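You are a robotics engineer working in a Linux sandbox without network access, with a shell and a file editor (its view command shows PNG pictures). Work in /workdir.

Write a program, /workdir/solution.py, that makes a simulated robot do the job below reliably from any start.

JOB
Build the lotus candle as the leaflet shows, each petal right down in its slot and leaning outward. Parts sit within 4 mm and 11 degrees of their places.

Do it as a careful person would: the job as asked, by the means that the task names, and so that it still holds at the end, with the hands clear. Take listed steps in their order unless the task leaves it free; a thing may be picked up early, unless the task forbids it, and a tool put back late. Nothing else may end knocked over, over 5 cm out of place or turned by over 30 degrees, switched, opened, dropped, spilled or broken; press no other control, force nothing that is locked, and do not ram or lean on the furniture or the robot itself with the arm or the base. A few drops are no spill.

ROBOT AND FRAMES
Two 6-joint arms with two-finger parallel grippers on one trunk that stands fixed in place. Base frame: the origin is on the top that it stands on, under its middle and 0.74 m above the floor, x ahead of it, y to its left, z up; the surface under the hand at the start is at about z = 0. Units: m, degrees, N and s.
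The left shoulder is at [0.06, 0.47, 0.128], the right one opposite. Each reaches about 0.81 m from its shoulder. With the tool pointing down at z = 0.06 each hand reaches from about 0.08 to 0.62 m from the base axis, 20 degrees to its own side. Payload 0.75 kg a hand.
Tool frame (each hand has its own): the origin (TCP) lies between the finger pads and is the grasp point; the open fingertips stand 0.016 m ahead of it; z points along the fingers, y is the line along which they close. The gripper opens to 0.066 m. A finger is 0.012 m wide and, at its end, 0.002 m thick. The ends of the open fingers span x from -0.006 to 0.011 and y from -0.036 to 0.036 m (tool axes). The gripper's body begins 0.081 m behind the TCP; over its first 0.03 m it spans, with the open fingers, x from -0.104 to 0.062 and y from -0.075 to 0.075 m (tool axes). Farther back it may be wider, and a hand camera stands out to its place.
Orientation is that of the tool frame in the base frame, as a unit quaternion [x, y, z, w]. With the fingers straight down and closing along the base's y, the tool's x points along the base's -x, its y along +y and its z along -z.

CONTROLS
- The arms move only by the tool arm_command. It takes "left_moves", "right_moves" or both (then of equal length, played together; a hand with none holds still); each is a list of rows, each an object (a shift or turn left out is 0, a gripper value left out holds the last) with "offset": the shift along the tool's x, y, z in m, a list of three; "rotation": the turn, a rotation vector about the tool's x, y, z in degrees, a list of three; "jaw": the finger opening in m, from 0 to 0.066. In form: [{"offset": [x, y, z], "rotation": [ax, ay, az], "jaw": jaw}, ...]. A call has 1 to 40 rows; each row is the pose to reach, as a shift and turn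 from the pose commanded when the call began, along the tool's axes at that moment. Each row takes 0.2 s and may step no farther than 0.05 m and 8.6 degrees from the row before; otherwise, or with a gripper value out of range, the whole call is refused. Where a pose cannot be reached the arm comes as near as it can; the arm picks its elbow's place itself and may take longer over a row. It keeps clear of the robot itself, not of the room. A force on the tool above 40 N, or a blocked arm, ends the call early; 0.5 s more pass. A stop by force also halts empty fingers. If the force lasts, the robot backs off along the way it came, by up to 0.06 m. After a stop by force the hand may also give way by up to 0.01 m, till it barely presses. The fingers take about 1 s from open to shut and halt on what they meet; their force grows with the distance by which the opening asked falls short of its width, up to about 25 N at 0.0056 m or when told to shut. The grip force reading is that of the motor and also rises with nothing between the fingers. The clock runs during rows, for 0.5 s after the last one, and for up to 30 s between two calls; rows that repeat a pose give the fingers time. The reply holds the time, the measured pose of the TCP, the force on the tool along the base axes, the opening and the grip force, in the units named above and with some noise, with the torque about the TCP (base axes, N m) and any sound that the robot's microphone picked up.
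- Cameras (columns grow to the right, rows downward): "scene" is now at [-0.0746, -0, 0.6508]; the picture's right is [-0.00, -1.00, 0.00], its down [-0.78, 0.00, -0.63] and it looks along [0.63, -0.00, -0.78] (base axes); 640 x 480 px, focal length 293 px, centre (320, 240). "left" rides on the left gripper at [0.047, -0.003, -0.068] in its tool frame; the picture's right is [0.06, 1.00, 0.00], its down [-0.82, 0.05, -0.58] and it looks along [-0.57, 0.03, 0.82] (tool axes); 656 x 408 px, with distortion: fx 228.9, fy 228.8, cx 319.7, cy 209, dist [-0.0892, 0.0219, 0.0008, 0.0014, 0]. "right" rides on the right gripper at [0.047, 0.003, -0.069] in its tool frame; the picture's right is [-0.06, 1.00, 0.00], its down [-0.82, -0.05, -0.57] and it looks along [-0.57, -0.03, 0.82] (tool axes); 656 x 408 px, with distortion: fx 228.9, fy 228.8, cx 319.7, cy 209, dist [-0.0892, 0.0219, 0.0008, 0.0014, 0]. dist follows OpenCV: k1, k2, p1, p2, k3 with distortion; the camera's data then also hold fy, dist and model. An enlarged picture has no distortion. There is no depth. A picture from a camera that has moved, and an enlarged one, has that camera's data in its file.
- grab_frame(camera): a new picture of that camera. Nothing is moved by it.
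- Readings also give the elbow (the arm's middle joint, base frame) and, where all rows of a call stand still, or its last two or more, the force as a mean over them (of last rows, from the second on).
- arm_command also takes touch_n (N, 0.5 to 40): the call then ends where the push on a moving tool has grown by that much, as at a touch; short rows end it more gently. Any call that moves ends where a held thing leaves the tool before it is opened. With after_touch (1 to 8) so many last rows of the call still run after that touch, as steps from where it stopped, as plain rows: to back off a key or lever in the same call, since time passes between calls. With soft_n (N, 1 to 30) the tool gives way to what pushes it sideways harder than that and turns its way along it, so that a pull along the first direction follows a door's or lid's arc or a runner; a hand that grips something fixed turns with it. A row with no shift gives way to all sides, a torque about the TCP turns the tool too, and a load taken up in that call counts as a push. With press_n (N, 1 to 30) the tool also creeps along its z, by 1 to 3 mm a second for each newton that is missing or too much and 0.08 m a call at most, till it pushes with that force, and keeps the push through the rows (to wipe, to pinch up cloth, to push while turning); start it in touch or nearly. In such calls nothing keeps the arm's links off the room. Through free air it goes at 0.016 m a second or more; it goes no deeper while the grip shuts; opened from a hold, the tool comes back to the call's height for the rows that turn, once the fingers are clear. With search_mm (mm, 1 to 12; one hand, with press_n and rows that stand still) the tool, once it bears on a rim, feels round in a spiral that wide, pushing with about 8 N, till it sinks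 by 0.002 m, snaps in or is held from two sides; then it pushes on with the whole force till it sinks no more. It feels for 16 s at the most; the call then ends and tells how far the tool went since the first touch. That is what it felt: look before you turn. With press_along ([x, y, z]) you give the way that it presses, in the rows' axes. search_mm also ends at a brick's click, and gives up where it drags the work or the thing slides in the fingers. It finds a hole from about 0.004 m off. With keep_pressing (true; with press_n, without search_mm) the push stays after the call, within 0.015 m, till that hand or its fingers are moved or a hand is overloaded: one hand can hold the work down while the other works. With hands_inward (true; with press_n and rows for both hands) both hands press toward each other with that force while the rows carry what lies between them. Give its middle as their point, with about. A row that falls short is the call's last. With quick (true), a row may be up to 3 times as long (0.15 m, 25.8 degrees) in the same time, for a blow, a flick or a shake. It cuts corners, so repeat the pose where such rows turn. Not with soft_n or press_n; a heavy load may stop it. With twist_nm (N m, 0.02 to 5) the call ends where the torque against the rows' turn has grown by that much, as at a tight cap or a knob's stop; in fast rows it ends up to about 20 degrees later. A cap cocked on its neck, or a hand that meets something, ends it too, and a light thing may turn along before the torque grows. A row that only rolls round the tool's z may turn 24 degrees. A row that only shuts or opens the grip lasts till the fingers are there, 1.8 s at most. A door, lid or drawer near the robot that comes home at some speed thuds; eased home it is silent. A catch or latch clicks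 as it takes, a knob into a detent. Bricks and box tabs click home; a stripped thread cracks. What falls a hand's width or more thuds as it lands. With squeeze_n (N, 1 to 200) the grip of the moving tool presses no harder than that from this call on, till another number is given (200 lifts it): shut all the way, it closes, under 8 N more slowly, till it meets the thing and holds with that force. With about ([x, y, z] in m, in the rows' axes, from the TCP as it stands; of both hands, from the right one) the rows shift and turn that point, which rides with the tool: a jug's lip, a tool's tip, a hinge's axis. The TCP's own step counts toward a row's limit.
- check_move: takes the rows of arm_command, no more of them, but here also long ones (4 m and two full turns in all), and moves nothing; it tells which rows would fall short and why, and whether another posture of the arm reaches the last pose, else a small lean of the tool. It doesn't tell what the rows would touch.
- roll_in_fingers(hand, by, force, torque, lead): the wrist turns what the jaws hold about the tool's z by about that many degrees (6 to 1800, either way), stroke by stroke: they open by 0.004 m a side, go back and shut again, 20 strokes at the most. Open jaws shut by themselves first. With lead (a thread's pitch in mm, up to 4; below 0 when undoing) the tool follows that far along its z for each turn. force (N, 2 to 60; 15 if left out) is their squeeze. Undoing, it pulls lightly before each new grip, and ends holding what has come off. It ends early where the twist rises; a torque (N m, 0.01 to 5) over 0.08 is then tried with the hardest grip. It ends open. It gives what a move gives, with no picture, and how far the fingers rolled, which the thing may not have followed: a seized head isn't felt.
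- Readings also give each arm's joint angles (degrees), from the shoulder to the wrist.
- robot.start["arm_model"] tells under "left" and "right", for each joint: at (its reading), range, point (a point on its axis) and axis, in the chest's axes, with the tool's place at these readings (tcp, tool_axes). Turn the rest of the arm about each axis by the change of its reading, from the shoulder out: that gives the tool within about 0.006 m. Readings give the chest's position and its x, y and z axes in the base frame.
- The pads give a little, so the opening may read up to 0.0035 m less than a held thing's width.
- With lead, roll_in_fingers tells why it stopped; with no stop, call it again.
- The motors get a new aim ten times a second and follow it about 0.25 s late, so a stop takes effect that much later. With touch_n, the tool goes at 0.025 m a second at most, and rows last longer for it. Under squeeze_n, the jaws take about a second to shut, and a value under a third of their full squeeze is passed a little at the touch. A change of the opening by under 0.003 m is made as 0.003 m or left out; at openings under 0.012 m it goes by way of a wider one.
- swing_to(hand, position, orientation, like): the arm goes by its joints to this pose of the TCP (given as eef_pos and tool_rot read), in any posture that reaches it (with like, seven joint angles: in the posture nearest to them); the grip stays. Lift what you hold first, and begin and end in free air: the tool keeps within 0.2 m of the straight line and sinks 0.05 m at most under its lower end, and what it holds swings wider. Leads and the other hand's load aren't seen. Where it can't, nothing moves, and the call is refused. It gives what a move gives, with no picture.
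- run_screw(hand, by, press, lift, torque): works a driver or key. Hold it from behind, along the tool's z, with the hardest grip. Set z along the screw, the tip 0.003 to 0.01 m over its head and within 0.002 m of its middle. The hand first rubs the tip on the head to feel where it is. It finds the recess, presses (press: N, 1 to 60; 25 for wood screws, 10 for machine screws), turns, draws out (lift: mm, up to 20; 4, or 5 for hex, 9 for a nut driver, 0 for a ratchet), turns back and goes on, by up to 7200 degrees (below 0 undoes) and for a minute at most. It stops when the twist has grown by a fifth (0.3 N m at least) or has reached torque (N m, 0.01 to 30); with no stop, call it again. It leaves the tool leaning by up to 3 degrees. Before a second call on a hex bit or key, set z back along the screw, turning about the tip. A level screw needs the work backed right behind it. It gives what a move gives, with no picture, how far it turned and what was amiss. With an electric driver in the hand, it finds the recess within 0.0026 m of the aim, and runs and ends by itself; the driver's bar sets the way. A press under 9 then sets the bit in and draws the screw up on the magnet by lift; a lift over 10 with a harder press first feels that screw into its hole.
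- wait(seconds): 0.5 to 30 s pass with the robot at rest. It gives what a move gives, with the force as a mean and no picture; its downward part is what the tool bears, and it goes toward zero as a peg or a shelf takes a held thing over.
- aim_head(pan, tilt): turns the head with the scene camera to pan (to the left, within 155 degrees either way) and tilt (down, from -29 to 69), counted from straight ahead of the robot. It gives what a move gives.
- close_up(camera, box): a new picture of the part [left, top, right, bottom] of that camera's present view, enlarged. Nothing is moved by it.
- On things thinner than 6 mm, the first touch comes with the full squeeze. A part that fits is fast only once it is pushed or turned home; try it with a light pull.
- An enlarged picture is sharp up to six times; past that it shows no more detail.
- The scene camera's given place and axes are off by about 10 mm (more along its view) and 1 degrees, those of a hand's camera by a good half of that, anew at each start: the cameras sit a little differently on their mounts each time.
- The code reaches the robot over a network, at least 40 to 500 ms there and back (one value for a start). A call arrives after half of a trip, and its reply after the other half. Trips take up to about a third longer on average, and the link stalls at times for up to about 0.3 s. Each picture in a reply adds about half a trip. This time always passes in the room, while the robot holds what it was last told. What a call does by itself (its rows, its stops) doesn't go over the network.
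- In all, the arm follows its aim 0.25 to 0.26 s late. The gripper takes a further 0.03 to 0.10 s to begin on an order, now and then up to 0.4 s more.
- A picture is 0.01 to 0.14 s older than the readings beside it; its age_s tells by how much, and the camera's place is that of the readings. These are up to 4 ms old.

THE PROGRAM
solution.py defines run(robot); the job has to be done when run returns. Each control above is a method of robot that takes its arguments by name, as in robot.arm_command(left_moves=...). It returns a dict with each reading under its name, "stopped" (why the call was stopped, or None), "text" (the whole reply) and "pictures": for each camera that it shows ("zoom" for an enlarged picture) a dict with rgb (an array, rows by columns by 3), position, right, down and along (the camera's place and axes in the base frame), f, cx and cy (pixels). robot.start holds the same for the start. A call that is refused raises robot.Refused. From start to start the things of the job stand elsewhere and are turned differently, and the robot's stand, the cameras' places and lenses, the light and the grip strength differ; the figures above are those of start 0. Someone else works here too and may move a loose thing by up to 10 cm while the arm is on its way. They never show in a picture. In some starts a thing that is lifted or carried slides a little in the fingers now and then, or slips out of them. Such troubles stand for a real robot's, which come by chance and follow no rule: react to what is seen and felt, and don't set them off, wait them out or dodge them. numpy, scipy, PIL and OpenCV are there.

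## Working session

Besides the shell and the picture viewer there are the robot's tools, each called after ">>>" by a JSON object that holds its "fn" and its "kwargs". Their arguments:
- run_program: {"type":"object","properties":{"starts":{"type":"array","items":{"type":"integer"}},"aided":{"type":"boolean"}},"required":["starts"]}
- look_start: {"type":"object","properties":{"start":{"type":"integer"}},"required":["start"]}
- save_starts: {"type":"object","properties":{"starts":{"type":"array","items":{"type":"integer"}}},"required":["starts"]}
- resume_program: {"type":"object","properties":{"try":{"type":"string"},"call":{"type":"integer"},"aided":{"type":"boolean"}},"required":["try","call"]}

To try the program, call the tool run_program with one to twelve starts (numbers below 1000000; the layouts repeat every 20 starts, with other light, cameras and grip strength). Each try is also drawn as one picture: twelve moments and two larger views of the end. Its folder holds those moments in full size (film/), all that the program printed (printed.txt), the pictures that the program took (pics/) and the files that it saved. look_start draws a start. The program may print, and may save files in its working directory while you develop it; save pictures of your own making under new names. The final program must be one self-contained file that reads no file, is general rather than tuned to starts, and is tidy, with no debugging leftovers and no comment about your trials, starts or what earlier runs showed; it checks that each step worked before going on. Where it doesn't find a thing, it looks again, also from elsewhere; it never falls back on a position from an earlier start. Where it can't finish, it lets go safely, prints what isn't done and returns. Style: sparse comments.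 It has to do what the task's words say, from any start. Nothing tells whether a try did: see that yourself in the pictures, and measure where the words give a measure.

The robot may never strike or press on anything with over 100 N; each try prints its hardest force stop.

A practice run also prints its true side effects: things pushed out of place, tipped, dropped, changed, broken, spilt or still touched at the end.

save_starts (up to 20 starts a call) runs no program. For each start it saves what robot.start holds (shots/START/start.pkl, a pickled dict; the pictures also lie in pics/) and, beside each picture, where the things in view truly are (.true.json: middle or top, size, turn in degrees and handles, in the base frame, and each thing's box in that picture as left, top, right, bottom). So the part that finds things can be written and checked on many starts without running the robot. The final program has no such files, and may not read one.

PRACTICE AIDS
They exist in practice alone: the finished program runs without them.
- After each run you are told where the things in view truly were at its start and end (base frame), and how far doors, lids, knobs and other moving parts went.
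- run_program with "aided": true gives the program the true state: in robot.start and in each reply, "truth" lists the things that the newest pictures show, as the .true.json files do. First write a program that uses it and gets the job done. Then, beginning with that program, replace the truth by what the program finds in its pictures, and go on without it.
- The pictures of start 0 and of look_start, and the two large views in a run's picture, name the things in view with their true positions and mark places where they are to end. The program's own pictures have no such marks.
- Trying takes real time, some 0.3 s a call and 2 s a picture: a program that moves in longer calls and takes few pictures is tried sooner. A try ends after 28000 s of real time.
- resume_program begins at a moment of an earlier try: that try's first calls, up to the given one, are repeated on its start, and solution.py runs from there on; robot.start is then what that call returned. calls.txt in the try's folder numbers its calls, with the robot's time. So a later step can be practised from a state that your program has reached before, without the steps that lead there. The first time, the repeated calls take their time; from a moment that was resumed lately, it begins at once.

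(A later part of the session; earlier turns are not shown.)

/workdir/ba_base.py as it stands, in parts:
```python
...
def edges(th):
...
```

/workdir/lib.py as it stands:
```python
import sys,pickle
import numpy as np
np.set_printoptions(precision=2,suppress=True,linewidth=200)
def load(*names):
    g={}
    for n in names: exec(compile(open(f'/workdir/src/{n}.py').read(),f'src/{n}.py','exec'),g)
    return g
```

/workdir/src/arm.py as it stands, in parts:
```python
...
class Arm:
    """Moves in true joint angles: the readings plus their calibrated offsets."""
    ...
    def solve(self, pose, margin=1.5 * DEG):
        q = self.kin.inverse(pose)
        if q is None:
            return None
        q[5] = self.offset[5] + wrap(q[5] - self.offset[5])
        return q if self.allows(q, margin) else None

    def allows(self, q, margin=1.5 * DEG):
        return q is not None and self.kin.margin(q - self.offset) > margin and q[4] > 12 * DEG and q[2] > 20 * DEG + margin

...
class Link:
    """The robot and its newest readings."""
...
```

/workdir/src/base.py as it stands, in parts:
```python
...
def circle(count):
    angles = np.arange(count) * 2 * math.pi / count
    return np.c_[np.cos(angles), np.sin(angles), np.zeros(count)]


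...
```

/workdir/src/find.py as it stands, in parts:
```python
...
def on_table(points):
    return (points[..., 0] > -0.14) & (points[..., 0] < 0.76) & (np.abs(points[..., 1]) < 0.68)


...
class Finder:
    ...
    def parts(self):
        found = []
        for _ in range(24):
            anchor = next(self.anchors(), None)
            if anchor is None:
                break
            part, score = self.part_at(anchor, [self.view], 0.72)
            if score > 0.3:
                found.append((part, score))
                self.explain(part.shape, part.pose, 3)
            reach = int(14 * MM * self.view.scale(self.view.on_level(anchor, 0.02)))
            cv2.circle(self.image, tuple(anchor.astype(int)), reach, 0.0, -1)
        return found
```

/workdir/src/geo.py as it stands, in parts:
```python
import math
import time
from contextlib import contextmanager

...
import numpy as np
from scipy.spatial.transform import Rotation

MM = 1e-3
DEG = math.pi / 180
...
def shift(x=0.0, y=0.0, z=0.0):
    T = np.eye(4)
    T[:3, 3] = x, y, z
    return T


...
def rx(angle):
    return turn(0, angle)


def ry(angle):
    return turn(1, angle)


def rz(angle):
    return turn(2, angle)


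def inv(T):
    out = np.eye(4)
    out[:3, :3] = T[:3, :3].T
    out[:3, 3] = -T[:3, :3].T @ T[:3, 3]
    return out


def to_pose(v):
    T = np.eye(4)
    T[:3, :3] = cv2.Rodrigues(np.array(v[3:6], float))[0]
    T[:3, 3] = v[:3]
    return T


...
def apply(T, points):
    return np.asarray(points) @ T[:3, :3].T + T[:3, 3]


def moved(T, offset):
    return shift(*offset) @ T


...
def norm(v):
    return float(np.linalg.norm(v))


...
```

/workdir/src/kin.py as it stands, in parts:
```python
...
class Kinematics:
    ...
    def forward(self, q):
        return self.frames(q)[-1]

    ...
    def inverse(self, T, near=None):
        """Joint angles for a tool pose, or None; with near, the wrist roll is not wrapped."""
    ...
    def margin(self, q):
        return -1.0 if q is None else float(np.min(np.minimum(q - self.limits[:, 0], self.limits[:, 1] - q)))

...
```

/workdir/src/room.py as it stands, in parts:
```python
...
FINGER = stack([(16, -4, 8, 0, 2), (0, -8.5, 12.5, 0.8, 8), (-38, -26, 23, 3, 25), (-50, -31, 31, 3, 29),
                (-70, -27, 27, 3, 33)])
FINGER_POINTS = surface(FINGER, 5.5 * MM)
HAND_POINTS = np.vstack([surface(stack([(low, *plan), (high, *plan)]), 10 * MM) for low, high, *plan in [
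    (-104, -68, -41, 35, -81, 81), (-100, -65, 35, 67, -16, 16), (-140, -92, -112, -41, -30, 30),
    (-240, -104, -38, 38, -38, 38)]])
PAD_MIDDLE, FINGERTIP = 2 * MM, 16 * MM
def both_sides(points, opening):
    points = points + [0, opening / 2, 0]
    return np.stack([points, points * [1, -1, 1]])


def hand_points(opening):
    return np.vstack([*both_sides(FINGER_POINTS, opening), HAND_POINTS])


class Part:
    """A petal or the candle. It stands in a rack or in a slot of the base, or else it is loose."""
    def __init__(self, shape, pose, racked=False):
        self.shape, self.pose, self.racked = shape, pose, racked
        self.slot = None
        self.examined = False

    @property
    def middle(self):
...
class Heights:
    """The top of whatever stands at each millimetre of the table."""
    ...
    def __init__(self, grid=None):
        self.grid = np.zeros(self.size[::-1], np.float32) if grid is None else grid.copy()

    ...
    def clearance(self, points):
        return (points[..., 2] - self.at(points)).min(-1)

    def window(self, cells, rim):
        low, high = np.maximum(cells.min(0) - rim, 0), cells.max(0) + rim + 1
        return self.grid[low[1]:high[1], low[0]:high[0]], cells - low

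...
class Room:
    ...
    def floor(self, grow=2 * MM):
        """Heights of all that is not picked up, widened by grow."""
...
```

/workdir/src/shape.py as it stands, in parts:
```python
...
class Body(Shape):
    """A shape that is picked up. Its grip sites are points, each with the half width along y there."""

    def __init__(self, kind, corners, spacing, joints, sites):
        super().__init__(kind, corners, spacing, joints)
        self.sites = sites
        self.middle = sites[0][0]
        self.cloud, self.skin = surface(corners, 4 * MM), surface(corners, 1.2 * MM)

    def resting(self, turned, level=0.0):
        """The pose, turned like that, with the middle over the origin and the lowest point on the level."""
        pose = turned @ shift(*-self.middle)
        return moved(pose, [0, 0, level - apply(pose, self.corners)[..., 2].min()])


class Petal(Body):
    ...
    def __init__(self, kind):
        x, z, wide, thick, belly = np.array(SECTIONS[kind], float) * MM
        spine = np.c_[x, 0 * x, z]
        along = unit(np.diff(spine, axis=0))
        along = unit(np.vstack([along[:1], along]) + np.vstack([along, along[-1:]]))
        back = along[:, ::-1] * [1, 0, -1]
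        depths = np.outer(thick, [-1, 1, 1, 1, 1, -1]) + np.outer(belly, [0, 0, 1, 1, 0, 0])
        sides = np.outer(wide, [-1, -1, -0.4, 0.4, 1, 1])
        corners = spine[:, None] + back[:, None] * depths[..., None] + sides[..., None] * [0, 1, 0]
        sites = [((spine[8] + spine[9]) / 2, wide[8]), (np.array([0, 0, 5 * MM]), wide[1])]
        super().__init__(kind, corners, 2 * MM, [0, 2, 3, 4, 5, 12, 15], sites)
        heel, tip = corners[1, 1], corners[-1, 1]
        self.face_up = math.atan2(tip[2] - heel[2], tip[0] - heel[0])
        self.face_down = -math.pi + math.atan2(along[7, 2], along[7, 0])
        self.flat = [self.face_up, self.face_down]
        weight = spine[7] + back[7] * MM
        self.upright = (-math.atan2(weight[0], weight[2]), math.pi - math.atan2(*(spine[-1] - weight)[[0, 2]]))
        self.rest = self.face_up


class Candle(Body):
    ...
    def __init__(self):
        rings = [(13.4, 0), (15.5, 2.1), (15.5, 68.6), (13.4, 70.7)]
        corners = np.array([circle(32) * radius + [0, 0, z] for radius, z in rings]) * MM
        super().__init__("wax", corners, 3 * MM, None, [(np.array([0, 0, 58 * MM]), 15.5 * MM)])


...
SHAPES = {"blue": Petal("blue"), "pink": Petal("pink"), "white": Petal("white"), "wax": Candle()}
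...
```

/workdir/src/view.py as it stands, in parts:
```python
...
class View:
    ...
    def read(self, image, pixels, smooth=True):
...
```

View /workdir/v/a.png

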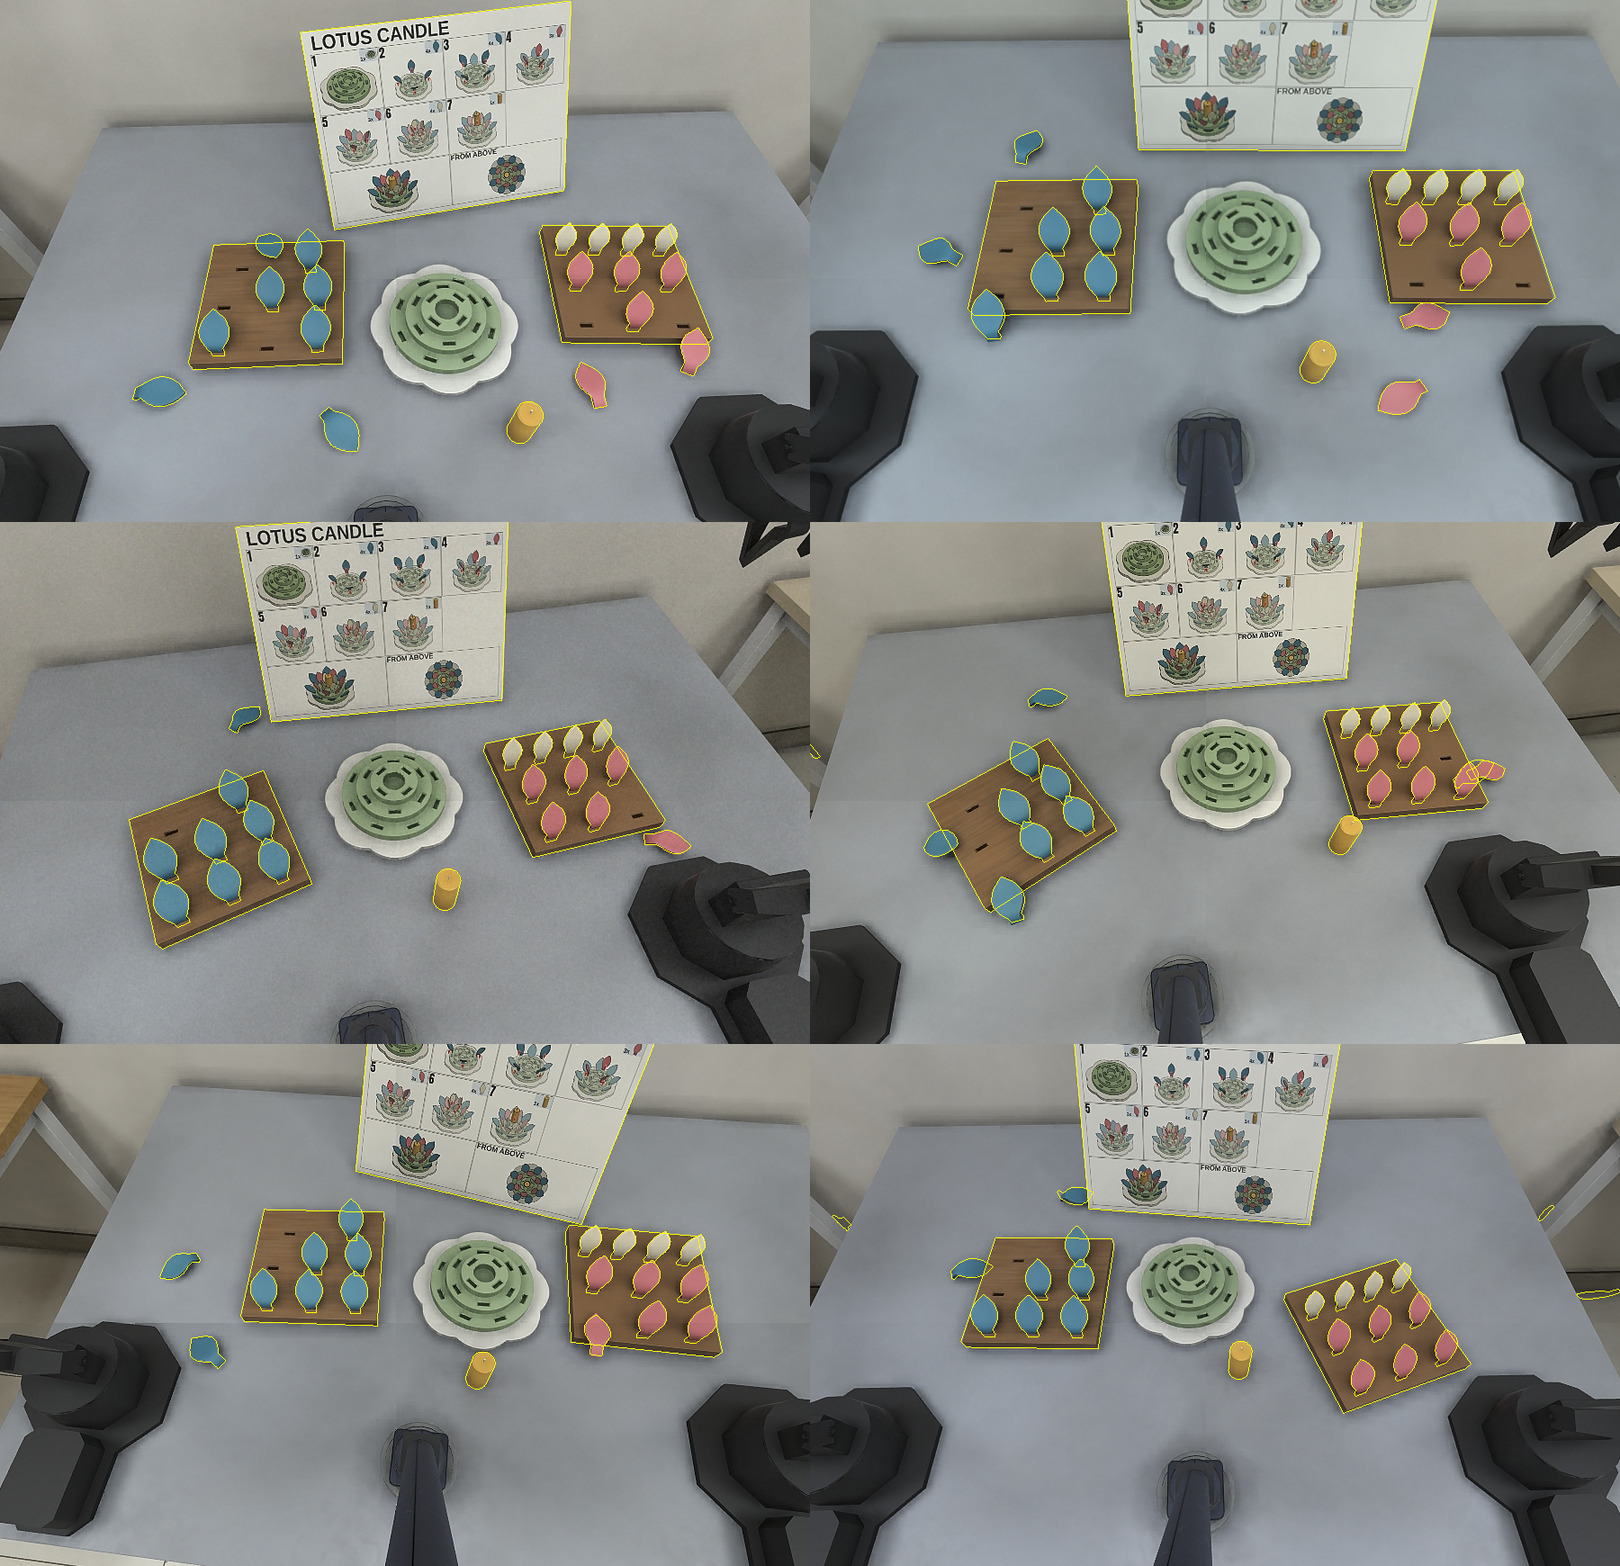

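View /workdir/start0/pics/000_scene.png

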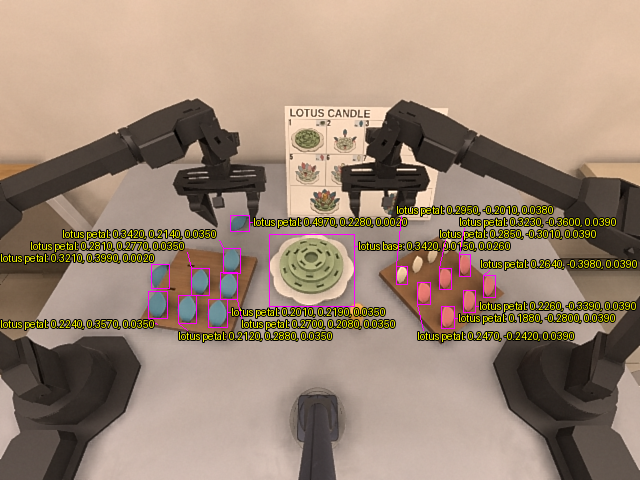

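```bash
cd /workdir && mkdir -p old && mv src/e*.py src/petal.py src/sections_tmp.py an*.py ba_* carve.py fitpetal*.py t1.py t2.py t3.py old/ && python - <<'E'
import re
p='src/shape.py';s=open(p).read()
s=s.replace('''"""A shape that is picked up. Its grip sites are points, each with the half width along y there."""''','''"""A shape that is picked up. A grip site is a point, the half width there and its depth in the fingers."""''')
s=s.replace("sites = [((spine[8] + spine[9]) / 2, wide[8]), (np.array([0, 0, 5 * MM]), wide[1])]","sites = [((spine[8] + spine[9]) / 2, wide[8], 6 * MM), (np.array([0, 0, 5 * MM]), wide[1], 9 * MM)]")
s=s.replace("[(np.array([0, 0, 58 * MM]), 15.5 * MM)]","[(np.array([0, 0, 58 * MM]), 15.5 * MM, 5 * MM)]")
open(p,'w').write(s)
p='src/room.py';s=open(p).read()
s=s.replace('''    def window(self, cells, rim):''','''    def grown(self, margin):
        size = 2 * int(margin / MM) + 1
        grid = cv2.dilate(self.grid, np.ones((size, size), np.uint8))
        return Heights(grid + np.float32(margin) * (grid > 0))

    def window(self, cells, rim):''')
s=s.replace("np.zeros(self.size[::-1], np.float32) if grid is None else grid.copy()","np.zeros(self.size[::-1], np.float32) if grid is None else grid")
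s=s.replace('''def hand_points(opening):
    return np.vstack([*both_sides(FINGER_POINTS, opening), HAND_POINTS])''','''def finger_points(opening):
    return both_sides(FINGER_POINTS, opening).reshape(-1, 3)''')
open(p,'w').write(s)
p='src/find.py';s=open(p).read()
s=s.replace("(np.abs(points[..., 1]) < 0.68)","(np.abs(points[..., 1]) < 0.6)")
open(p,'w').write(s)
E
cat > src/plan.py <<'E'


# ---------------------------------------------------------------- planning

DOWN = ry(math.pi)
STANDOFF, HOVER, SLACK = 40 * MM, 30 * MM, 13 * MM
SKEWS = [(0, 0), (10, 0), (-10, 0), (0, 11), (0, -11), (12, 12), (12, -12), (-12, 12), (-12, -12),
         (20, 0), (-20, 0), (0, 22), (0, -22)]
BEST_PITCH = -10
DETOUR = 4.0
NEVER = math.inf


class Grip:
    """The tool's pose in a part's frame, with the two points that the pads touch."""

    def __init__(self, pose, contacts, cost):
        self.pose, self.contacts, self.cost = pose, contacts, cost
        self.width = norm(contacts[0] - contacts[1])
        self.opening = self.width + SLACK

    def at(self, pose):
        return Grip(pose, self.contacts, self.cost)

    @property
    def pitch(self):
        return math.atan2(-self.pose[0, 2], -self.pose[2, 2])

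    @property
    def sees_foot(self):
        """Whether the camera looks at the part's inner side, as it must for seating."""
        return self.pose[0, 0] < 0 and -56 * DEG < self.pitch < 16 * DEG and self.pose[2, 3] > 25 * MM

    def spare(self):
        """How far the contacts lie inside the pads' edges."""
        x, _, z = apply(inv(self.pose), self.contacts).T
        return float(np.minimum(FINGERTIP - z, pad_half_width(z) - np.abs(x - PAD_MIDDLE)).min())


def pad_half_width(z):
    return 6 * MM + 0.27 * (FINGERTIP - z)


def grips_of(shape):
    grips = []
    for rank, (site, half, depth) in enumerate(shape.sites):
        contacts = site + np.outer([1, -1], [0, half, 0])
        skews = SKEWS if shape.kind in RINGS else SKEWS[:1]
        for pitch, (yaw, roll), flip in itertools.product(range(-180, 180, 10), skews, (0, math.pi)):
            pose = shift(*site) @ rz(yaw * DEG) @ rx(roll * DEG) @ ry(pitch * DEG) @ DOWN @ rz(flip)
            grip = Grip(pose @ shift(-PAD_MIDDLE, 0, -depth), contacts, (math.hypot(yaw, roll) / 14) ** 2 + rank)
            x, y, z = apply(inv(grip.pose), shape.cloud).T
            between = (z < FINGERTIP) & (np.abs(x - PAD_MIDDLE) < pad_half_width(z))
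            if np.abs(y[between]).max() < half + 1.2 * MM and z.min() > -60 * MM and grip.spare() > 2 * MM:
                grips.append(grip)
    return sorted(grips, key=lambda grip: grip.cost)


GRIPS = {kind: grips_of(shape) for kind, shape in SHAPES.items()}
SEATING_GRIPS = {kind: [grip for grip in grips if grip.sees_foot] for kind, grips in GRIPS.items()}


def arm_points(arm, q):
    """Points along the underside of the forearm."""
    frames = arm.kin.frames(q)
    line = np.linspace(frames[2][:3, 3], frames[4][:3, 3], 12)
    return (line[:, None] + circle(6) * 30 * MM - [0, 0, 30 * MM]).reshape(-1, 3)


def folds_onto_itself(arm, q):
    if q[4] < 90 * DEG:
        return False
    frames = arm.kin.frames(q)
    x, y, z = apply(inv(frames[4] @ ry(-q[4])) @ frames[-1], HAND_POINTS[HAND_POINTS[:, 2] > -0.145]).T
    return bool(np.any((x < 0) & (np.hypot(y, z) < 40 * MM)))


class Hop:
    """One arm takes a part from the pose source by that grip, for a slot or for the table."""

    def __init__(self, cost, arm, part, source, grip, slot=None):
        self.cost, self.arm, self.part, self.source, self.grip, self.slot = cost, arm, part, source, grip, slot


class Planner:
    """Chooses grips and places in the room as it is now. A lenient one keeps smaller margins."""

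    def __init__(self, room, arms, lenient=False):
        self.room, self.arms = room, arms
        self.margin = (2 if lenient else 6) * DEG
        self.body_gap = (0 if lenient else 4) * MM
        self.floor = room.floor()
        self.known = {}

    def remember(self, key, compute):
        if key not in self.known:
            self.known[key] = compute()
        return self.known[key]

    def maps(self, without):
        """The heights without that part: as they are, and with room to spare."""
        def compute():
            heights = self.room.heights(without)
            return heights, heights.grown(4 * MM)

        return self.remember(("maps", without), compute)

    def strain(self, arm, tool, grip, rise, without):
        """The cost of having the hand there and of leaving along its axis or straight up."""
        q = arm.solve(tool, self.margin)
        if q is None or folds_onto_itself(arm, q):
            return NEVER
        exits = [tool @ shift(z=-STANDOFF), moved(tool, [0, 0, rise])]
        postures = [q] + [arm.kin.inverse(T, q) for T in exits]
        if not all(arm.allows(p, self.margin) for p in postures):
            return NEVER
        poses = [tool, tool @ shift(z=-STANDOFF / 2), exits[0]]
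        tips = np.vstack([finger_points(grip.opening), finger_points(grip.width)])
        fingers = np.vstack([apply(T, tips) for T in poses])
        body = np.vstack([apply(T, HAND_POINTS) for T in poses] + [arm_points(arm, q)]) - [0, 0, self.body_gap + MM]
        tight, roomy = self.maps(without)
        if tight.clearance(fingers) < 0 or tight.clearance(body) < 0:
            return NEVER
        crowded = 0.7 * (roomy.clearance(fingers) < 0) + 0.7 * (roomy.clearance(body - [0, 0, 4 * MM]) < 0)
        stretched = max(0.0, 1 - (min(p[2] for p in postures) - 25 * DEG) / (25 * DEG))
        return crowded + stretched + 0.5 * max(0.0, 1 - arm.kin.margin(q - arm.offset) / (15 * DEG))

    def over_floor(self, tool, grip):
        """How far the tool must rise for its fingertips to clear what the part lies on."""
        tips = np.vstack([both_sides(FINGER[0], opening) for opening in (grip.width, grip.opening)]).reshape(-1, 3)
        return max(0.0, 0.7 * MM - self.floor.clearance(apply(tool, tips)))

    def pick(self, arm, part, grip, without):
        def compute():
            best = None
            for source in [part.pose @ turned for turned in part.shape.turns]:
                tool = source @ grip.pose
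                if tool[2, 2] > -0.45:
                    continue
                tool = moved(tool, [0, 0, self.over_floor(tool, grip)])
                fitted = grip.at(inv(source) @ tool)
                spare = fitted.spare()
                if spare > 1.5 * MM:
                    cost = grip.cost * (1 if part.racked else 2) + max(0.0, 1 - spare / (4 * MM))
                    cost += self.strain(arm, tool, grip, 25 * MM, without)
                    if cost < (best.cost if best else NEVER):
                        best = Hop(cost, arm, part, source, fitted)
            return best

        return self.remember(("pick", arm, part, grip), compute)

    def seating(self, arm, grip, slot):
        """The cost of seating a part held like that, and the best of its seats."""
        def compute():
            shape, seat = SHAPES[slot[0]], self.room.seat(slot)
            options = [(self.strain(arm, seat @ turned @ grip.pose, grip, HOVER + shape.depth, None), turned)
                       for turned in shape.turns]
            cost, turned = min(options, key=lambda option: option[0])
            return cost + ((grip.pitch / DEG - BEST_PITCH) / 32) ** 2, turned

        return self.remember(("seat", arm, grip, slot), compute) if grip.sees_foot else (NEVER, None)

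    def direct(self, part, slot, without):
        """The best hop that takes the part straight to the slot, or None."""
        best = None
        for grip, arm in itertools.product(SEATING_GRIPS[slot[0]], self.arms):
            limit = best.cost if best else NEVER
            if grip.cost < limit and grip.cost + self.seating(arm, grip, slot)[0] < limit:
                hop = self.pick(arm, part, grip, without)
                cost = hop.cost + self.seating(arm, grip, slot)[0] if hop else NEVER
                if cost < limit:
                    best = Hop(cost, arm, part, hop.source, hop.grip, slot)
        return best

    def free_spots(self, without):
        heights = self.maps(without)[0]
        room = cv2.distanceTransform((heights.grid == 0).astype(np.uint8), cv2.DIST_L2, 3) * MM
        grid = np.array(list(itertools.product(np.arange(0.08, 0.5, 0.01), np.arange(-0.5, 0.5, 0.01), [0])))
        free = Heights(room).at(grid)
        order = np.argsort(0.25 * np.abs(grid[:, 1]) - np.minimum(free, 0.09))
        spots = []
        for point in grid[order][free[order] > 48 * MM]:
            if len(spots) < 12 and all(norm(point - other) > 55 * MM for other in spots):
                spots.append(point)
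        return spots

    def rests(self, part, slots):
        """Places on the table, each with the cost of going on from there to one of the slots; best first."""
        def compute():
            found = []
            for spot, yaw in itertools.product(self.free_spots(part), range(0, 360, 30)):
                place = shift(*spot) @ rz(yaw * DEG)
                lying = Part(part.shape, place @ part.shape.resting(ry(part.shape.rest)))
                hops = [self.direct(lying, slot, part) for slot in slots]
                onward = min([hop.cost for hop in hops if hop], default=2 * DETOUR + 5 * abs(spot[1]))
                found.append((onward, place))
            return sorted(found, key=lambda option: option[0])

        return self.remember(("rests", part), compute)

    def releases(self, shape, grip):
        """Poses over the origin in which a part held like that is let go, with their costs."""
        low, high = shape.upright
        for lean in (0, -15, 15, -30, 30, 50, 65, 80):
            pitch = shape.rest + lean * DEG
            if lean == 0 or low + 15 * DEG < pitch < high - 10 * DEG:
                pose = shape.resting(ry(pitch))
                tool = pose @ grip.pose
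                tips = np.vstack([finger_points(opening) for opening in (grip.width, grip.opening)])
                drop = max(0.5 * MM, MM - apply(tool, tips)[:, 2].min(), 7 * MM - apply(tool, HAND_POINTS)[:, 2].min())
                if drop < 9 * MM and tool[2, 2] < -0.4:
                    yield abs(lean) / 25 + drop / (5 * MM), moved(pose, [0, 0, drop])

    def laying(self, arm, part, grip, slots, limit=NEVER):
        """The cost of laying the part down and going on from there, and the pose to let it go in."""
        best = limit, None
        for cost, pose in sorted(self.releases(part.shape, grip), key=lambda option: option[0])[:2]:
            for onward, place in self.rests(part, slots):
                if cost + onward >= best[0]:
                    break
                total = cost + onward + self.strain(arm, place @ pose @ grip.pose, grip, STANDOFF, part)
                if total < best[0]:
                    best = total, place @ pose
        return best if best[1] is not None else (NEVER, None)

    def detour(self, part, slots):
        """The best hop that lays the part where it can be taken anew, or None."""
        options = []
        for grip, arm in itertools.product(GRIPS[part.shape.kind], self.arms):
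            hop = self.pick(arm, part, grip, part)
            if hop:
                options += [(hop.cost + min(cost for cost, _ in ways), hop)
                            for ways in [list(self.releases(part.shape, hop.grip))] if ways]
        best = None
        for least, hop in sorted(options, key=lambda option: option[0])[:24]:
            limit = best.cost if best else NEVER
            cost = hop.cost + self.laying(hop.arm, part, hop.grip, slots, limit - hop.cost)[0]
            if cost < limit:
                best = Hop(cost, hop.arm, part, hop.source, hop.grip)
        return best

    def next_hop(self, slots, later):
        """Shares the parts out among these slots and the later ones, and returns the easiest hop for these."""
        parts = [part for part in self.room.parts if part.shape.kind == slots[0][0] and not part.slot]
        if not parts:
            return None
        hops = [[self.direct(part, slot, part) for slot in slots + later] for part in parts]
        costs = np.array([[min(hop.cost if hop else NEVER, DETOUR + 1) + part.failures for hop in row]
                          for part, row in zip(parts, hops)])
        costs[:, len(slots):] = 0.8 * costs[:, len(slots):] + 10
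        pairs = [(costs[i, j], i, j) for i, j in zip(*linear_sum_assignment(costs)) if j < len(slots)]
        for _, i, j in sorted(pairs):
            hop = hops[i][j]
            if hop is None or hop.cost > DETOUR + 1:
                other = self.detour(parts[i], slots)
                hop = other if other and (hop is None or other.cost + 2 < hop.cost) else hop
            if hop:
                return hop
        direct = [hop for row in hops for hop in row[:len(slots)] if hop]
        others = direct or filter(None, (self.detour(part, slots) for part in parts))
        return min(others, key=lambda hop: hop.cost, default=None)
E
python - <<'E'
p='/workdir/src/geo.py';s=open(p).read()
s=s.replace("import math\nimport time\n","import itertools\nimport math\n").replace("from scipy.spatial","from scipy.optimize import linear_sum_assignment\nfrom scipy.spatial")
open(p,'w').write(s)
p='/workdir/src/room.py';s=open(p).read()
s=s.replace("        self.examined = False\n","        self.examined = False\n        self.failures = 0\n")
open(p,'w').write(s)
E
cat > t5.py <<'E'
from lib import *
import time,glob
t0=time.time()
globals().update(load('geo','kin','view','base','shape','room','find','arm','plan'))
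print('load',time.time()-t0,{k:(len(g),len(SEATING_GRIPS[k])) for k,g in GRIPS.items()},len(FINGER_POINTS),len(HAND_POINTS))
class R: pass
STEPS = [[("blue", i) for i in (0, 2, 4, 6)], [("blue", i) for i in (1, 3, 5, 7)],[("pink", i) for i in (1, 3, 5)], [("pink", i) for i in (0, 2, 4)],[("white", i) for i in range(4)], [("wax", 0)]]
for s in map(int,sys.argv[1:]):
    r=R();r.start=pickle.load(open(f'shots/{s}/start.pkl','rb'));link=Link(r);arms=[Arm(link,h) for h in('left','right')]
    parts,racks,leaf,B=pickle.load(open(f'v/room{s}.pkl','rb'))
    room=Room([a.kin.shoulder*[1,1,0] for a in arms]);room.base,room.racks,room.leaflet=B,racks,leaf
    room.parts=[Part(SHAPES[k],P,rk) for k,P,rk in parts if abs(P[1,3])<.6]
    for p in room.parts:p.examined=True
    print('start',s,B[:2,3]*1e3);out=[];t0=time.time()
    for n in range(40):
        todo=[[x for x in st if x not in room.seated] for st in STEPS];todo=[t for t in todo if t]
        if not todo:break
        slots=todo[0];later=[x for t in todo[1:] for x in t if x[0]==slots[0][0]]
        pl=Planner(room,arms);h=pl.next_hop(slots,later)
        if h is None: out.append('STUCK %s %s'%(slots,[np.round(p.middle*1e3) for p in room.parts if not p.slot and p.shape.kind==slots[0][0]]));break
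        tag='%s%s%s p%d k%.1f c%.1f'%(h.arm.side[0].upper(),'r' if h.part.racked else 'o','>%s%d'%(h.slot[0][0],h.slot[1]) if h.slot else '>T',h.grip.pitch/DEG,h.grip.cost,h.cost)
        if h.slot: h.part.slot=h.slot;h.part.pose=room.seat(h.slot)
        else:
            c,P=pl.laying(h.arm,h.part,h.grip,slots);sh=h.part.shape;m=apply(P,sh.middle)
            h.part.pose=shift(m[0],m[1])@rz(math.atan2(-P[0,1],P[1,1]))@sh.resting(ry(sh.rest));h.part.racked=False;tag+=' (%d,%d)'%(m[0]*1e3,m[1]*1e3)
        out.append(tag)
    print('  ',' | '.join(out),'%.0fs'%(time.time()-t0))
print(arms[0].kin.limits/DEG,arms[0].kin.forward(np.array([0,-25,85,0,100,0])*DEG)[:3])
for k in RINGS:
    sh=SHAPES[k];print(k,[apply(sh.resting(ry(p)),[sh.sites[0][0],sh.sites[1][0]])[:,2]*1e3 for p in sh.flat])
E
python t5.py 3 4 10 15 16 18
```

```text
load 1.347297191619873 {'blue': (1024, 79), 'pink': (1086, 91), 'white': (1146, 91), 'wax': (72, 7)} 552 1705
start 3 [287. -74.]
   Lr>b0 p-10 k0.6 c0.7 | Lr>b4 p-10 k0.6 c0.8 | Lr>b2 p-9 k0.5 c0.8 | Lo>b6 p-30 k0.0 c1.0 | Lr>b3 p0 k0.0 c0.1 | Lr>b1 p0 k0.0 c0.1 | Rr>b7 p-20 k0.6 c1.6 | Lo>T p-90 k0.0 c1.9 (80,150) | Lo>b5 p-30 k0.0 c1.8 | Rr>p3 p-10 k0.0 c0.0 | Rr>p1 p-10 k0.0 c0.0 | Rr>p5 p-10 k0.0 c0.0 | Rr>p0 p0 k0.5 c0.6 | Rr>p4 p0 k0.5 c0.9 | Ro>p2 p-39 k0.0 c3.0 | Rr>w3 p-10 k0.6 c0.6 | Rr>w1 p-10 k0.6 c0.6 | Rr>w0 p0 k0.6 c1.4 | Rr>w2 p0 k0.0 c1.0 | Ro>w0 p-10 k0.0 c0.7 11s
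start 4 [333.   7.]
   Lr>b4 p-10 k0.0 c0.0 | Lr>b0 p-20 k0.0 c0.1 | Lr>b2 p-10 k0.0 c0.2 | Lo>b6 p-40 k0.0 c2.3 | Lr>b1 p-10 k0.0 c0.0 | Lr>b3 p-9 k0.0 c0.0 | Lr>b5 p-20 k0.0 c0.1 | Lo>T p-170 k1.0 c5.0 (80,170) | Lo>b7 p-20 k0.0 c0.9 | Rr>p5 p-10 k0.0 c0.0 | Rr>p3 p-9 k0.0 c0.0 | Rr>p1 p-20 k0.0 c0.1 | Rr>p0 p-20 k0.0 c0.8 | Rr>p2 p-19 k0.0 c0.8 | Rr>p4 p-9 k0.5 c1.4 | Rr>w1 p-10 k0.6 c0.6 | Rr>w3 p0 k0.0 c0.9 | Rr>w2 p0 k0.6 c1.4 | Rr>w0 p-9 k0.0 c0.9 | Lo>w0 p-10 k0.0 c0.7 12s
start 10 [290. -94.]
   Rr>b0 p-10 k0.6 c0.7 | Rr>b4 p-30 k0.6 c1.0 | Lr>b2 p9 k0.5 c1.2 | Lo>b6 p-40 k0.0 c1.7 | Lr>b1 p0 k0.0 c0.2 | Lr>b3 p0 k0.0 c0.2 | Lo>b5 p-39 k0.0 c4.1 | Lo>T p-90 k0.0 c0.2 (80,130) | Ro>b7 p-20 k0.0 c0.1 | Rr>p1 p-10 k0.0 c0.0 | Rr>p3 p-10 k0.0 c0.0 | Ro>p5 p-50 k0.0 c3.0 | Rr>p2 p0 k0.5 c0.6 | Rr>p0 p-10 k0.0 c0.7 | STUCK [('pink', 4)] [array([ 232., -441.,   23.])] 13s
start 15 [290. -50.]
   Lr>b4 p-10 k0.0 c0.4 | Lr>b2 p0 k0.0 c0.4 | Lo>b6 p-29 k0.0 c0.4 | Lr>b0 p-10 k0.6 c0.6 | Lr>b1 p-10 k0.0 c0.0 | Lr>b3 p-10 k0.0 c0.0 | Lr>b5 p-19 k0.0 c1.0 | Lo>b7 p-30 k0.0 c1.2 | Rr>p5 p-9 k0.0 c0.0 | Rr>p3 p-10 k0.0 c0.0 | Rr>p1 p-10 k0.0 c0.0 | Rr>p2 p10 k0.0 c0.5 | Ro>T p-100 k0.0 c1.2 (90,120) | Lo>p0 p-30 k0.0 c1.1 | Ro>T p-80 k1.0 c4.3 (90,120) | Lo>p4 p-30 k0.0 c1.1 | Lo>w3 p-20 k0.0 c0.1 | Rr>w1 p-10 k0.6 c0.6 | Rr>w0 p0 k0.6 c1.4 | Rr>w2 p0 k0.6 c1.4 | Ro>w0 p-10 k0.0 c0.7 9s
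start 16 [350. -88.]
   Lr>b2 p0 k0.0 c0.2 | Rr>b0 p-29 k0.0 c0.4 | Rr>b6 p-30 k0.6 c1.1 | Lr>b4 p0 k0.6 c1.5 | Lr>b3 p0 k0.0 c0.3 | Lr>b1 p10 k0.0 c1.2 | Rr>b7 p-30 k0.6 c2.7 | Lo>T p-90 k0.0 c8.1 (149,0) | Lo>T p-90 k0.0 c8.1 (149,0) | Lo>T p-90 k0.0 c8.1 (149,0) | Lo>T p-90 k0.0 c8.1 (149,0) | Lo>T p-90 k0.0 c8.1 (149,0) | Lo>T p-90 k0.0 c8.1 (149,0) | Lo>T p-90 k0.0 c8.1 (149,0) | Lo>T p-90 k0.0 c8.1 (149,0) | Lo>T p-90 k0.0 c8.1 (149,0) | Lo>T p-90 k0.0 c8.1 (149,0) | Lo>T p-90 k0.0 c8.1 (149,0) | Lo>T p-90 k0.0 c8.1 (149,0) | Lo>T p-90 k0.0 c8.1 (149,0) | Lo>T p-90 k0.0 c8.1 (149,0) | Lo>T p-90 k0.0 c8.1 (149,0) | Lo>T p-90 k0.0 c8.1 (149,0) | Lo>T p-90 k0.0 c8.1 (149,0) | Lo>T p-90 k0.0 c8.1 (149,0) | Lo>T p-90 k0.0 c8.1 (149,0) | Lo>T p-90 k0.0 c8.1 (149,0) | Lo>T p-90 k0.0 c8.1 (149,0) | Lo>T p-90 k0.0 c8.1 (149,0) | Lo>T p-90 k0.0 c8.1 (149,0) | Lo>T p-90 k0.0 c8.1 (149,0) | Lo>T p-90 k0.0 c8.1 (149,0) | Lo>T p-90 k0.0 c8.1 (149,0) | Lo>T p-90 k0.0 c8.1 (149,0) | Lo>T p-90 k0.0 c8.1 (149,0) | Lo>T p-90 k0.0 c8.1 (149,0) | Lo>T p-90 k0.0 c8.1 (149,0) | Lo>T p-90 k0.0 c8.1 (149,0) | Lo>T p-90 k0.0 c8.1 (149,0) | Lo>T p-90 k0.0 c8.1 (149,0) 26s
start 18 [ 340. -114.]
   Rr>b6 p-29 k0.0 c0.5 | Lo>b2 p0 k0.0 c1.4 | Rr>b0 p-28 k1.5 c2.4 | Rr>b4 p-40 k0.6 c2.4 | Lr>b3 p10 k0.0 c0.5 | Lr>b1 p10 k0.6 c1.8 | Lr>T p-50 k0.0 c0.7 (169,0) | Ro>b7 p-20 k0.0 c0.1 | Lo>T p-100 k0.0 c8.1 (159,0) | Lo>T p-100 k0.0 c8.1 (159,0) | Lo>T p-100 k0.0 c8.1 (159,0) | Lo>T p-100 k0.0 c8.1 (159,0) | Lo>T p-100 k0.0 c8.1 (159,0) | Lo>T p-100 k0.0 c8.1 (159,0) | Lo>T p-100 k0.0 c8.1 (159,0) | Lo>T p-100 k0.0 c8.1 (159,0) | Lo>T p-100 k0.0 c8.1 (159,0) | Lo>T p-100 k0.0 c8.1 (159,0) | Lo>T p-100 k0.0 c8.1 (159,0) | Lo>T p-100 k0.0 c8.1 (159,0) | Lo>T p-100 k0.0 c8.1 (159,0) | Lo>T p-100 k0.0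 c8.1 (159,0) | Lo>T p-100 k0.0 c8.1 (159,0) | Lo>T p-100 k0.0 c8.1 (159,0) | Lo>T p-100 k0.0 c8.1 (159,0) | Lo>T p-100 k0.0 c8.1 (159,0) | Lo>T p-100 k0.0 c8.1 (159,0) | Lo>T p-100 k0.0 c8.1 (159,0) | Lo>T p-100 k0.0 c8.1 (159,0) | Lo>T p-100 k0.0 c8.1 (159,0) | Lo>T p-100 k0.0 c8.1 (159,0) | Lo>T p-100 k0.0 c8.1 (159,0) | Lo>T p-100 k0.0 c8.1 (159,0) | Lo>T p-100 k0.0 c8.1 (159,0) | Lo>T p-100 k0.0 c8.1 (159,0) | Lo>T p-100 k0.0 c8.1 (159,0) | Lo>T p-100 k0.0 c8.1 (159,0) | Lo>T p-100 k0.0 c8.1 (159,0) | Lo>T p-100 k0.0 c8.1 (159,0) | Lo>T p-100 k0.0 c8.1 (159,0) 25s
[[-175.  175.]
 [-104.   70.]
 [   2.  178.]
 [-175.  175.]
 [-105.  126.]
 [-175.  175.]] [[-0.94  0.    0.34  0.32]
 [ 0.    1.    0.    0.47]
 [-0.34  0.   -0.94  0.39]]
blue [array([8.15, 4.9 ]), array([ 1.7 , 12.96])]
pink [array([6.7 , 4.15]), array([1.83, 9.03])]
white [array([4.55, 3.36]), array([1.77, 5.38])]
```

```bash
cd /workdir && ls src
cat > t6.py <<'E'
from lib import *
globals().update(load('geo','kin','view','base','shape','room','find','arm','plan'))
class R: pass
for s in range(20):
    r=R();r.start=pickle.load(open(f'shots/{s}/start.pkl','rb'));link=Link(r);arms=[Arm(link,h) for h in('left','right')]
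    import json;T=json.load(open(f'shots/{s}/pics/000_scene.true.json'));T=T if isinstance(T,list) else T['things']
    b=[t for t in T if t['name']=='lotus base'][0];B=shift(*b['centre'][:2])@rz((b['yaw']+90)*DEG)
    room=Room([a.kin.shoulder*[1,1,0] for a in arms]);room.base=B
    for i in(0,2,4,6):
        p=Part(SHAPES['blue'],room.seat(('blue',i)));p.slot=('blue',i);room.parts.append(p)
    pl=Planner(room,arms);out=[]
    for i in(1,3,5,7):
        o=''
        for a in arms:
            ok=[g for g in SEATING_GRIPS['blue'] if pl.seating(a,g,('blue',i))[0]<9]
            z=[round(g.pitch/DEG) for g in ok if g.cost==0]
            o+=' %s%2d%-10s'%(a.side[0],len(ok),'[%d,%d]'%(min(z),max(z)) if z else '')
        out.append('b%d'%i+o)
    print('%2d'%s,np.round(B[:2,3]*1e3),' '.join(out))
E
python t6.py
```

```text
arm.py
base.py
calib.py
find.py
geo.py
kin.py
plan.py
room.py
shape.py
view.py
 0 [342.  15.] b1 l46[-40,10]   r20[-40,-20]  b3 l42[-30,10]   r37[-40,10]   b5 l33[-40,-10]  r12           b7 l27[-40,-20]  r36[-40,0]   
 1 [286.  48.] b1 l47[-40,10]   r17[-40,-30]  b3 l53[-40,10]   r35[-40,10]   b5 l43[-40,0]    r16[0,10]     b7 l48[-40,10]   r30[-40,-10] 
 2 [311. -83.] b1 l19[0,10]     r40[-40,0]    b3 l27[-10,10]   r54[-40,10]   b5 l 7[-40,-40]  r20           b7 l 8[-40,-40]  r54[-40,10]  
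 3 [287. -74.] b1 l28[-10,10]   r42[-40,0]    b3 l29[-10,10]   r54[-40,10]   b5 l13[-40,-30]  r23[0,10]     b7 l15[-40,-30]  r54[-40,10]  
 4 [333.   7.] b1 l45[-40,10]   r21[-40,-20]  b3 l42[-30,10]   r39[-40,10]   b5 l31[-40,-10]  r12           b7 l27[-40,-20]  r40[-40,10]  
 5 [345. -21.] b1 l34[-20,10]   r22[-40,-20]  b3 l37[-20,10]   r46[-40,10]   b5 l19[-40,-20]  r16           b7 l20[-40,-30]  r44[-40,10]  
 6 [347.   4.] b1 l45[-40,10]   r22[-40,-20]  b3 l42[-30,10]   r37[-40,10]   b5 l28[-40,-20]  r15           b7 l26[-40,-20]  r37[-40,0]   
 7 [297. -40.] b1 l37[-20,10]   r34[-40,-10]  b3 l38[-20,10]   r53[-40,10]   b5 l22[-40,-20]  r18           b7 l22[-40,-20]  r53[-40,10]  
 8 [287.  15.] b1 l48[-40,10]   r22[-40,-20]  b3 l49[-40,10]   r43[-40,10]   b5 l39[-40,0]    r15           b7 l38[-40,-10]  r44[-40,10]  
 9 [335. -95.] b1 l17[0,10]     r42[-40,0]    b3 l18[0,10]     r53[-40,10]   b5 l 3           r33[-30,10]   b7 l 3           r52[-40,10]  
10 [290. -94.] b1 l21[-10,10]   r47[-40,10]   b3 l22[-10,10]   r54[-40,10]   b5 l 7[-40,-40]  r25[0,10]     b7 l 8[-40,-40]  r54[-40,10]  
11 [355. -92.] b1 l12[10,10]    r39[-40,0]    b3 l17[0,10]     r54[-40,10]   b5 l 2           r27[-30,10]   b7 l 3           r53[-40,10]  
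12 [290. -61.] b1 l31[-20,10]   r39[-40,0]    b3 l35[-20,10]   r54[-40,10]   b5 l13[-40,-30]  r14           b7 l18[-40,-30]  r54[-40,10]  
13 [338. -15.] b1 l39[-30,10]   r25[-40,-20]  b3 l41[-30,10]   r50[-40,10]   b5 l23[-40,-20]  r23[-20,10]   b7 l23[-40,-20]  r41[-40,0]   
14 [356.  19.] b1 l45[-40,10]   r17[-40,-30]  b3 l42[-30,10]   r32[-30,10]   b5 l32[-40,-10]  r17[-10,10]   b7 l27[-40,-20]  r25[-40,-20] 
15 [290. -50.] b1 l35[-20,10]   r38[-40,0]    b3 l37[-20,10]   r53[-40,10]   b5 l21[-40,-20]  r14           b7 l20[-40,-30]  r54[-40,10]  
16 [350. -88.] b1 l11[10,10]    r41[-40,0]    b3 l21[0,10]     r54[-40,10]   b5 l 2           r20           b7 l 4           r53[-40,10]  
17 [ 346. -110.] b1 l 9[10,10]    r42[-40,0]    b3 l12[10,10]    r53[-40,10]   b5 l 0           r27[-30,10]   b7 l 0           r52[-40,10]  
18 [ 340. -114.] b1 l 7           r41[-40,0]    b3 l14[10,10]    r54[-40,10]   b5 l 0           r21[10,10]    b7 l 0           r54[-40,10]  
19 [293. -29.] b1 l39[-30,10]   r30[-40,-10]  b3 l41[-30,10]   r53[-40,10]   b5 l24[-40,-20]  r12           b7 l26[-40,-20]  r53[-40,10]  
```

```bash
cd /workdir && python - <<'E'
p='src/plan.py';s=open(p).read()
s=s.replace('''SKEWS = [(0, 0), (10, 0), (-10, 0), (0, 11), (0, -11), (12, 12), (12, -12), (-12, 12), (-12, -12),
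         (20, 0), (-20, 0), (0, 22), (0, -22)]
''','')
s=s.replace('''def grips_of(shape):
    grips = []''','''def skews_of(shape):
    """Turns of the closing line: about the tab, across it, in the blade's plane and out of it."""
    skews = [np.zeros(3)]
    if shape.kind in RINGS:
        lying = ry(shape.rest)
        for axis, angles in [([0, 0, 1], (10, 20)), ([1, 0, 0], (11, 22)), (lying[2, :3], (8, 16, 23)), (lying[0, :3], (16,))]:
            skews += [np.array(axis) * side * angle * DEG for angle in angles for side in (1, -1)]
    return skews


def grips_of(shape):
    grips = []''')
s=s.replace('''        skews = SKEWS if shape.kind in RINGS else SKEWS[:1]
        for pitch, (yaw, roll), flip in itertools.product(range(-180, 180, 10), skews, (0, math.pi)):
            pose = shift(*site) @ rz(yaw * DEG) @ rx(roll * DEG) @ ry(pitch * DEG) @ DOWN @ rz(flip)
            grip = Grip(pose @ shift(-PAD_MIDDLE, 0, -depth), contacts, (math.hypot(yaw, roll) / 14) ** 2 + rank)
''','''        for pitch, skew, flip in itertools.product(range(-180, 180, 10), skews_of(shape), (0, math.pi)):
            pose = to_pose(np.r_[site, skew]) @ ry(pitch * DEG) @ DOWN @ rz(flip) @ shift(-PAD_MIDDLE, 0, -depth)
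            grip = Grip(pose, contacts, (norm(skew) / (14 * DEG)) ** 2 + rank)
''')
s=s.replace("self.margin = (2 if lenient else 6) * DEG","self.margin = (1.2 if lenient else 4) * DEG")
s=s.replace("cost = grip.cost * (1 if part.racked else 2) + max","cost = grip.cost * (1 if part.racked else 1.5) + max")
a=s.index("    def rests(self");b=s.index("    def releases(self")
s=s[:a]+'''    def lyings(self, shape, without):
        """Free places on the table, each with such a part as it would lie there."""
        def compute():
            places = [shift(*spot) @ rz(yaw * DEG) for spot in self.free_spots(without) for yaw in range(0, 360, 30)]
            return [(place, Part(shape, place @ shape.resting(ry(shape.rest)))) for place in places]

        return self.remember(("lyings", shape, without), compute)

    def onward(self, lying, slots, without):
        hops = [self.direct(lying, slot, without) for slot in slots]
        return min([hop.cost for hop in hops if hop], default=3 * DETOUR + 5 * abs(lying.pose[1, 3]))

    def rests(self, part, slots):
        """Free places, each with the cost of going on from there to one of the slots; best first."""
        def compute():
            found = [(self.onward(lying, slots, part), place) for place, lying in self.lyings(part.shape, part)]
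            return sorted(found, key=lambda option: option[0])

        return self.remember(("rests", part, tuple(slots)), compute)

'''+s[b:]
a=s.index("        hops = [[self.direct(part, slot, part)")
s=s[:a]+'''        hops = [[self.direct(part, slot, part) for slot in slots + later] for part in parts]
        costs = np.array([[hop.cost if hop else NEVER for hop in row] for row in hops])
        for j in np.flatnonzero(costs.max(0) > DETOUR):
            samples = self.lyings(parts[0].shape, None)[:48]
            relayed = min([self.onward(lying, [(slots + later)[j]], None) for _, lying in samples], default=3 * DETOUR)
            costs[:, j] = np.minimum(costs[:, j], DETOUR + relayed)
        costs += [[part.failures] for part in parts]
        costs[:, len(slots):] = 0.8 * costs[:, len(slots):] + 10
        for _, i, j in sorted((costs[i, j], i, j) for i, j in zip(*linear_sum_assignment(costs)) if j < len(slots)):
            hop = hops[i][j]
            if hop is None or hop.cost > DETOUR:
                other = self.detour(parts[i], [slots[j]])
                hop = other if other and (hop is None or other.cost + DETOUR / 2 < hop.cost) else hop
            if hop:
                hop.goal = slots[j]
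                return hop
        direct = [hop for row in hops for hop in row[:len(slots)] if hop]
        others = direct or filter(None, (self.detour(part, slots) for part in parts))
        return min(others, key=lambda hop: hop.cost, default=None)
'''
s=s.replace('''        self.cost, self.arm, self.part, self.source, self.grip, self.slot = cost, arm, part, source, grip, slot
''','''        self.cost, self.arm, self.part, self.source, self.grip, self.slot = cost, arm, part, source, grip, slot
        self.goal = slot
''')
open(p,'w').write(s)
p='t5.py';s=open(p).read()
s=s.replace("pl.laying(h.arm,h.part,h.grip,slots)","pl.laying(h.arm,h.part,h.grip,[h.goal] if h.goal else slots)").replace("range(40)","range(24)")
s=s.replace("        out.append(tag)","        if h.cost>1.5 or not h.slot: out.append(tag)")
s=s[:s.index("print(arms[0].kin.limits")]
open(p,'w').write(s)
E
python t5.py 3 4 10 15 16 18
```

```text
load 1.473398208618164 {'blue': (1268, 93), 'pink': (1442, 113), 'white': (1550, 119), 'wax': (72, 7)} 552 1705
start 3 [287. -74.]
   Lr>b5 p-30 k0.6 c1.8 | Lo>T p-90 k0.0 c0.2 (80,150) | Ro>p2 p-39 k0.0 c3.0 25s
start 4 [333.   7.]
   Lo>b7 p-30 k0.3 c2.4 | Lo>T p-170 k1.0 c3.7 (80,220) 20s
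start 10 [290. -94.]
   Lo>b6 p-40 k0.0 c1.7 | Lo>b5 p-30 k0.6 c3.9 | Lo>T p-90 k0.0 c0.2 (80,130) | Ro>p2 p-40 k0.0 c2.3 | STUCK [('pink', 4)] [array([ 232., -441.,   23.])] 24s
start 15 [290. -50.]
   Ro>T p-100 k0.0 c1.2 (90,120) | Ro>T p-80 k1.0 c3.8 (90,120) 25s
start 16 [350. -88.]
   Lr>b4 p0 k0.6 c1.5 | Lr>b5 p-40 k0.6 c3.6 | Lo>T p-100 k0.0 c0.2 (129,60) | STUCK [('pink', 0)] [array([ 194., -482.,    7.])] 27s
start 18 [ 340. -114.]
   Rr>b4 p-29 k1.3 c2.3 | Rr>b6 p-40 k0.6 c2.4 | Lr>T p-50 k0.0 c0.7 (169,0) | Lo>T p-100 k0.0 c1.6 (80,160) | Ro>b5 p-20 k0.3 c1.5 | Rr>T p-50 k1.3 c3.9 (109,-109) 29s
```

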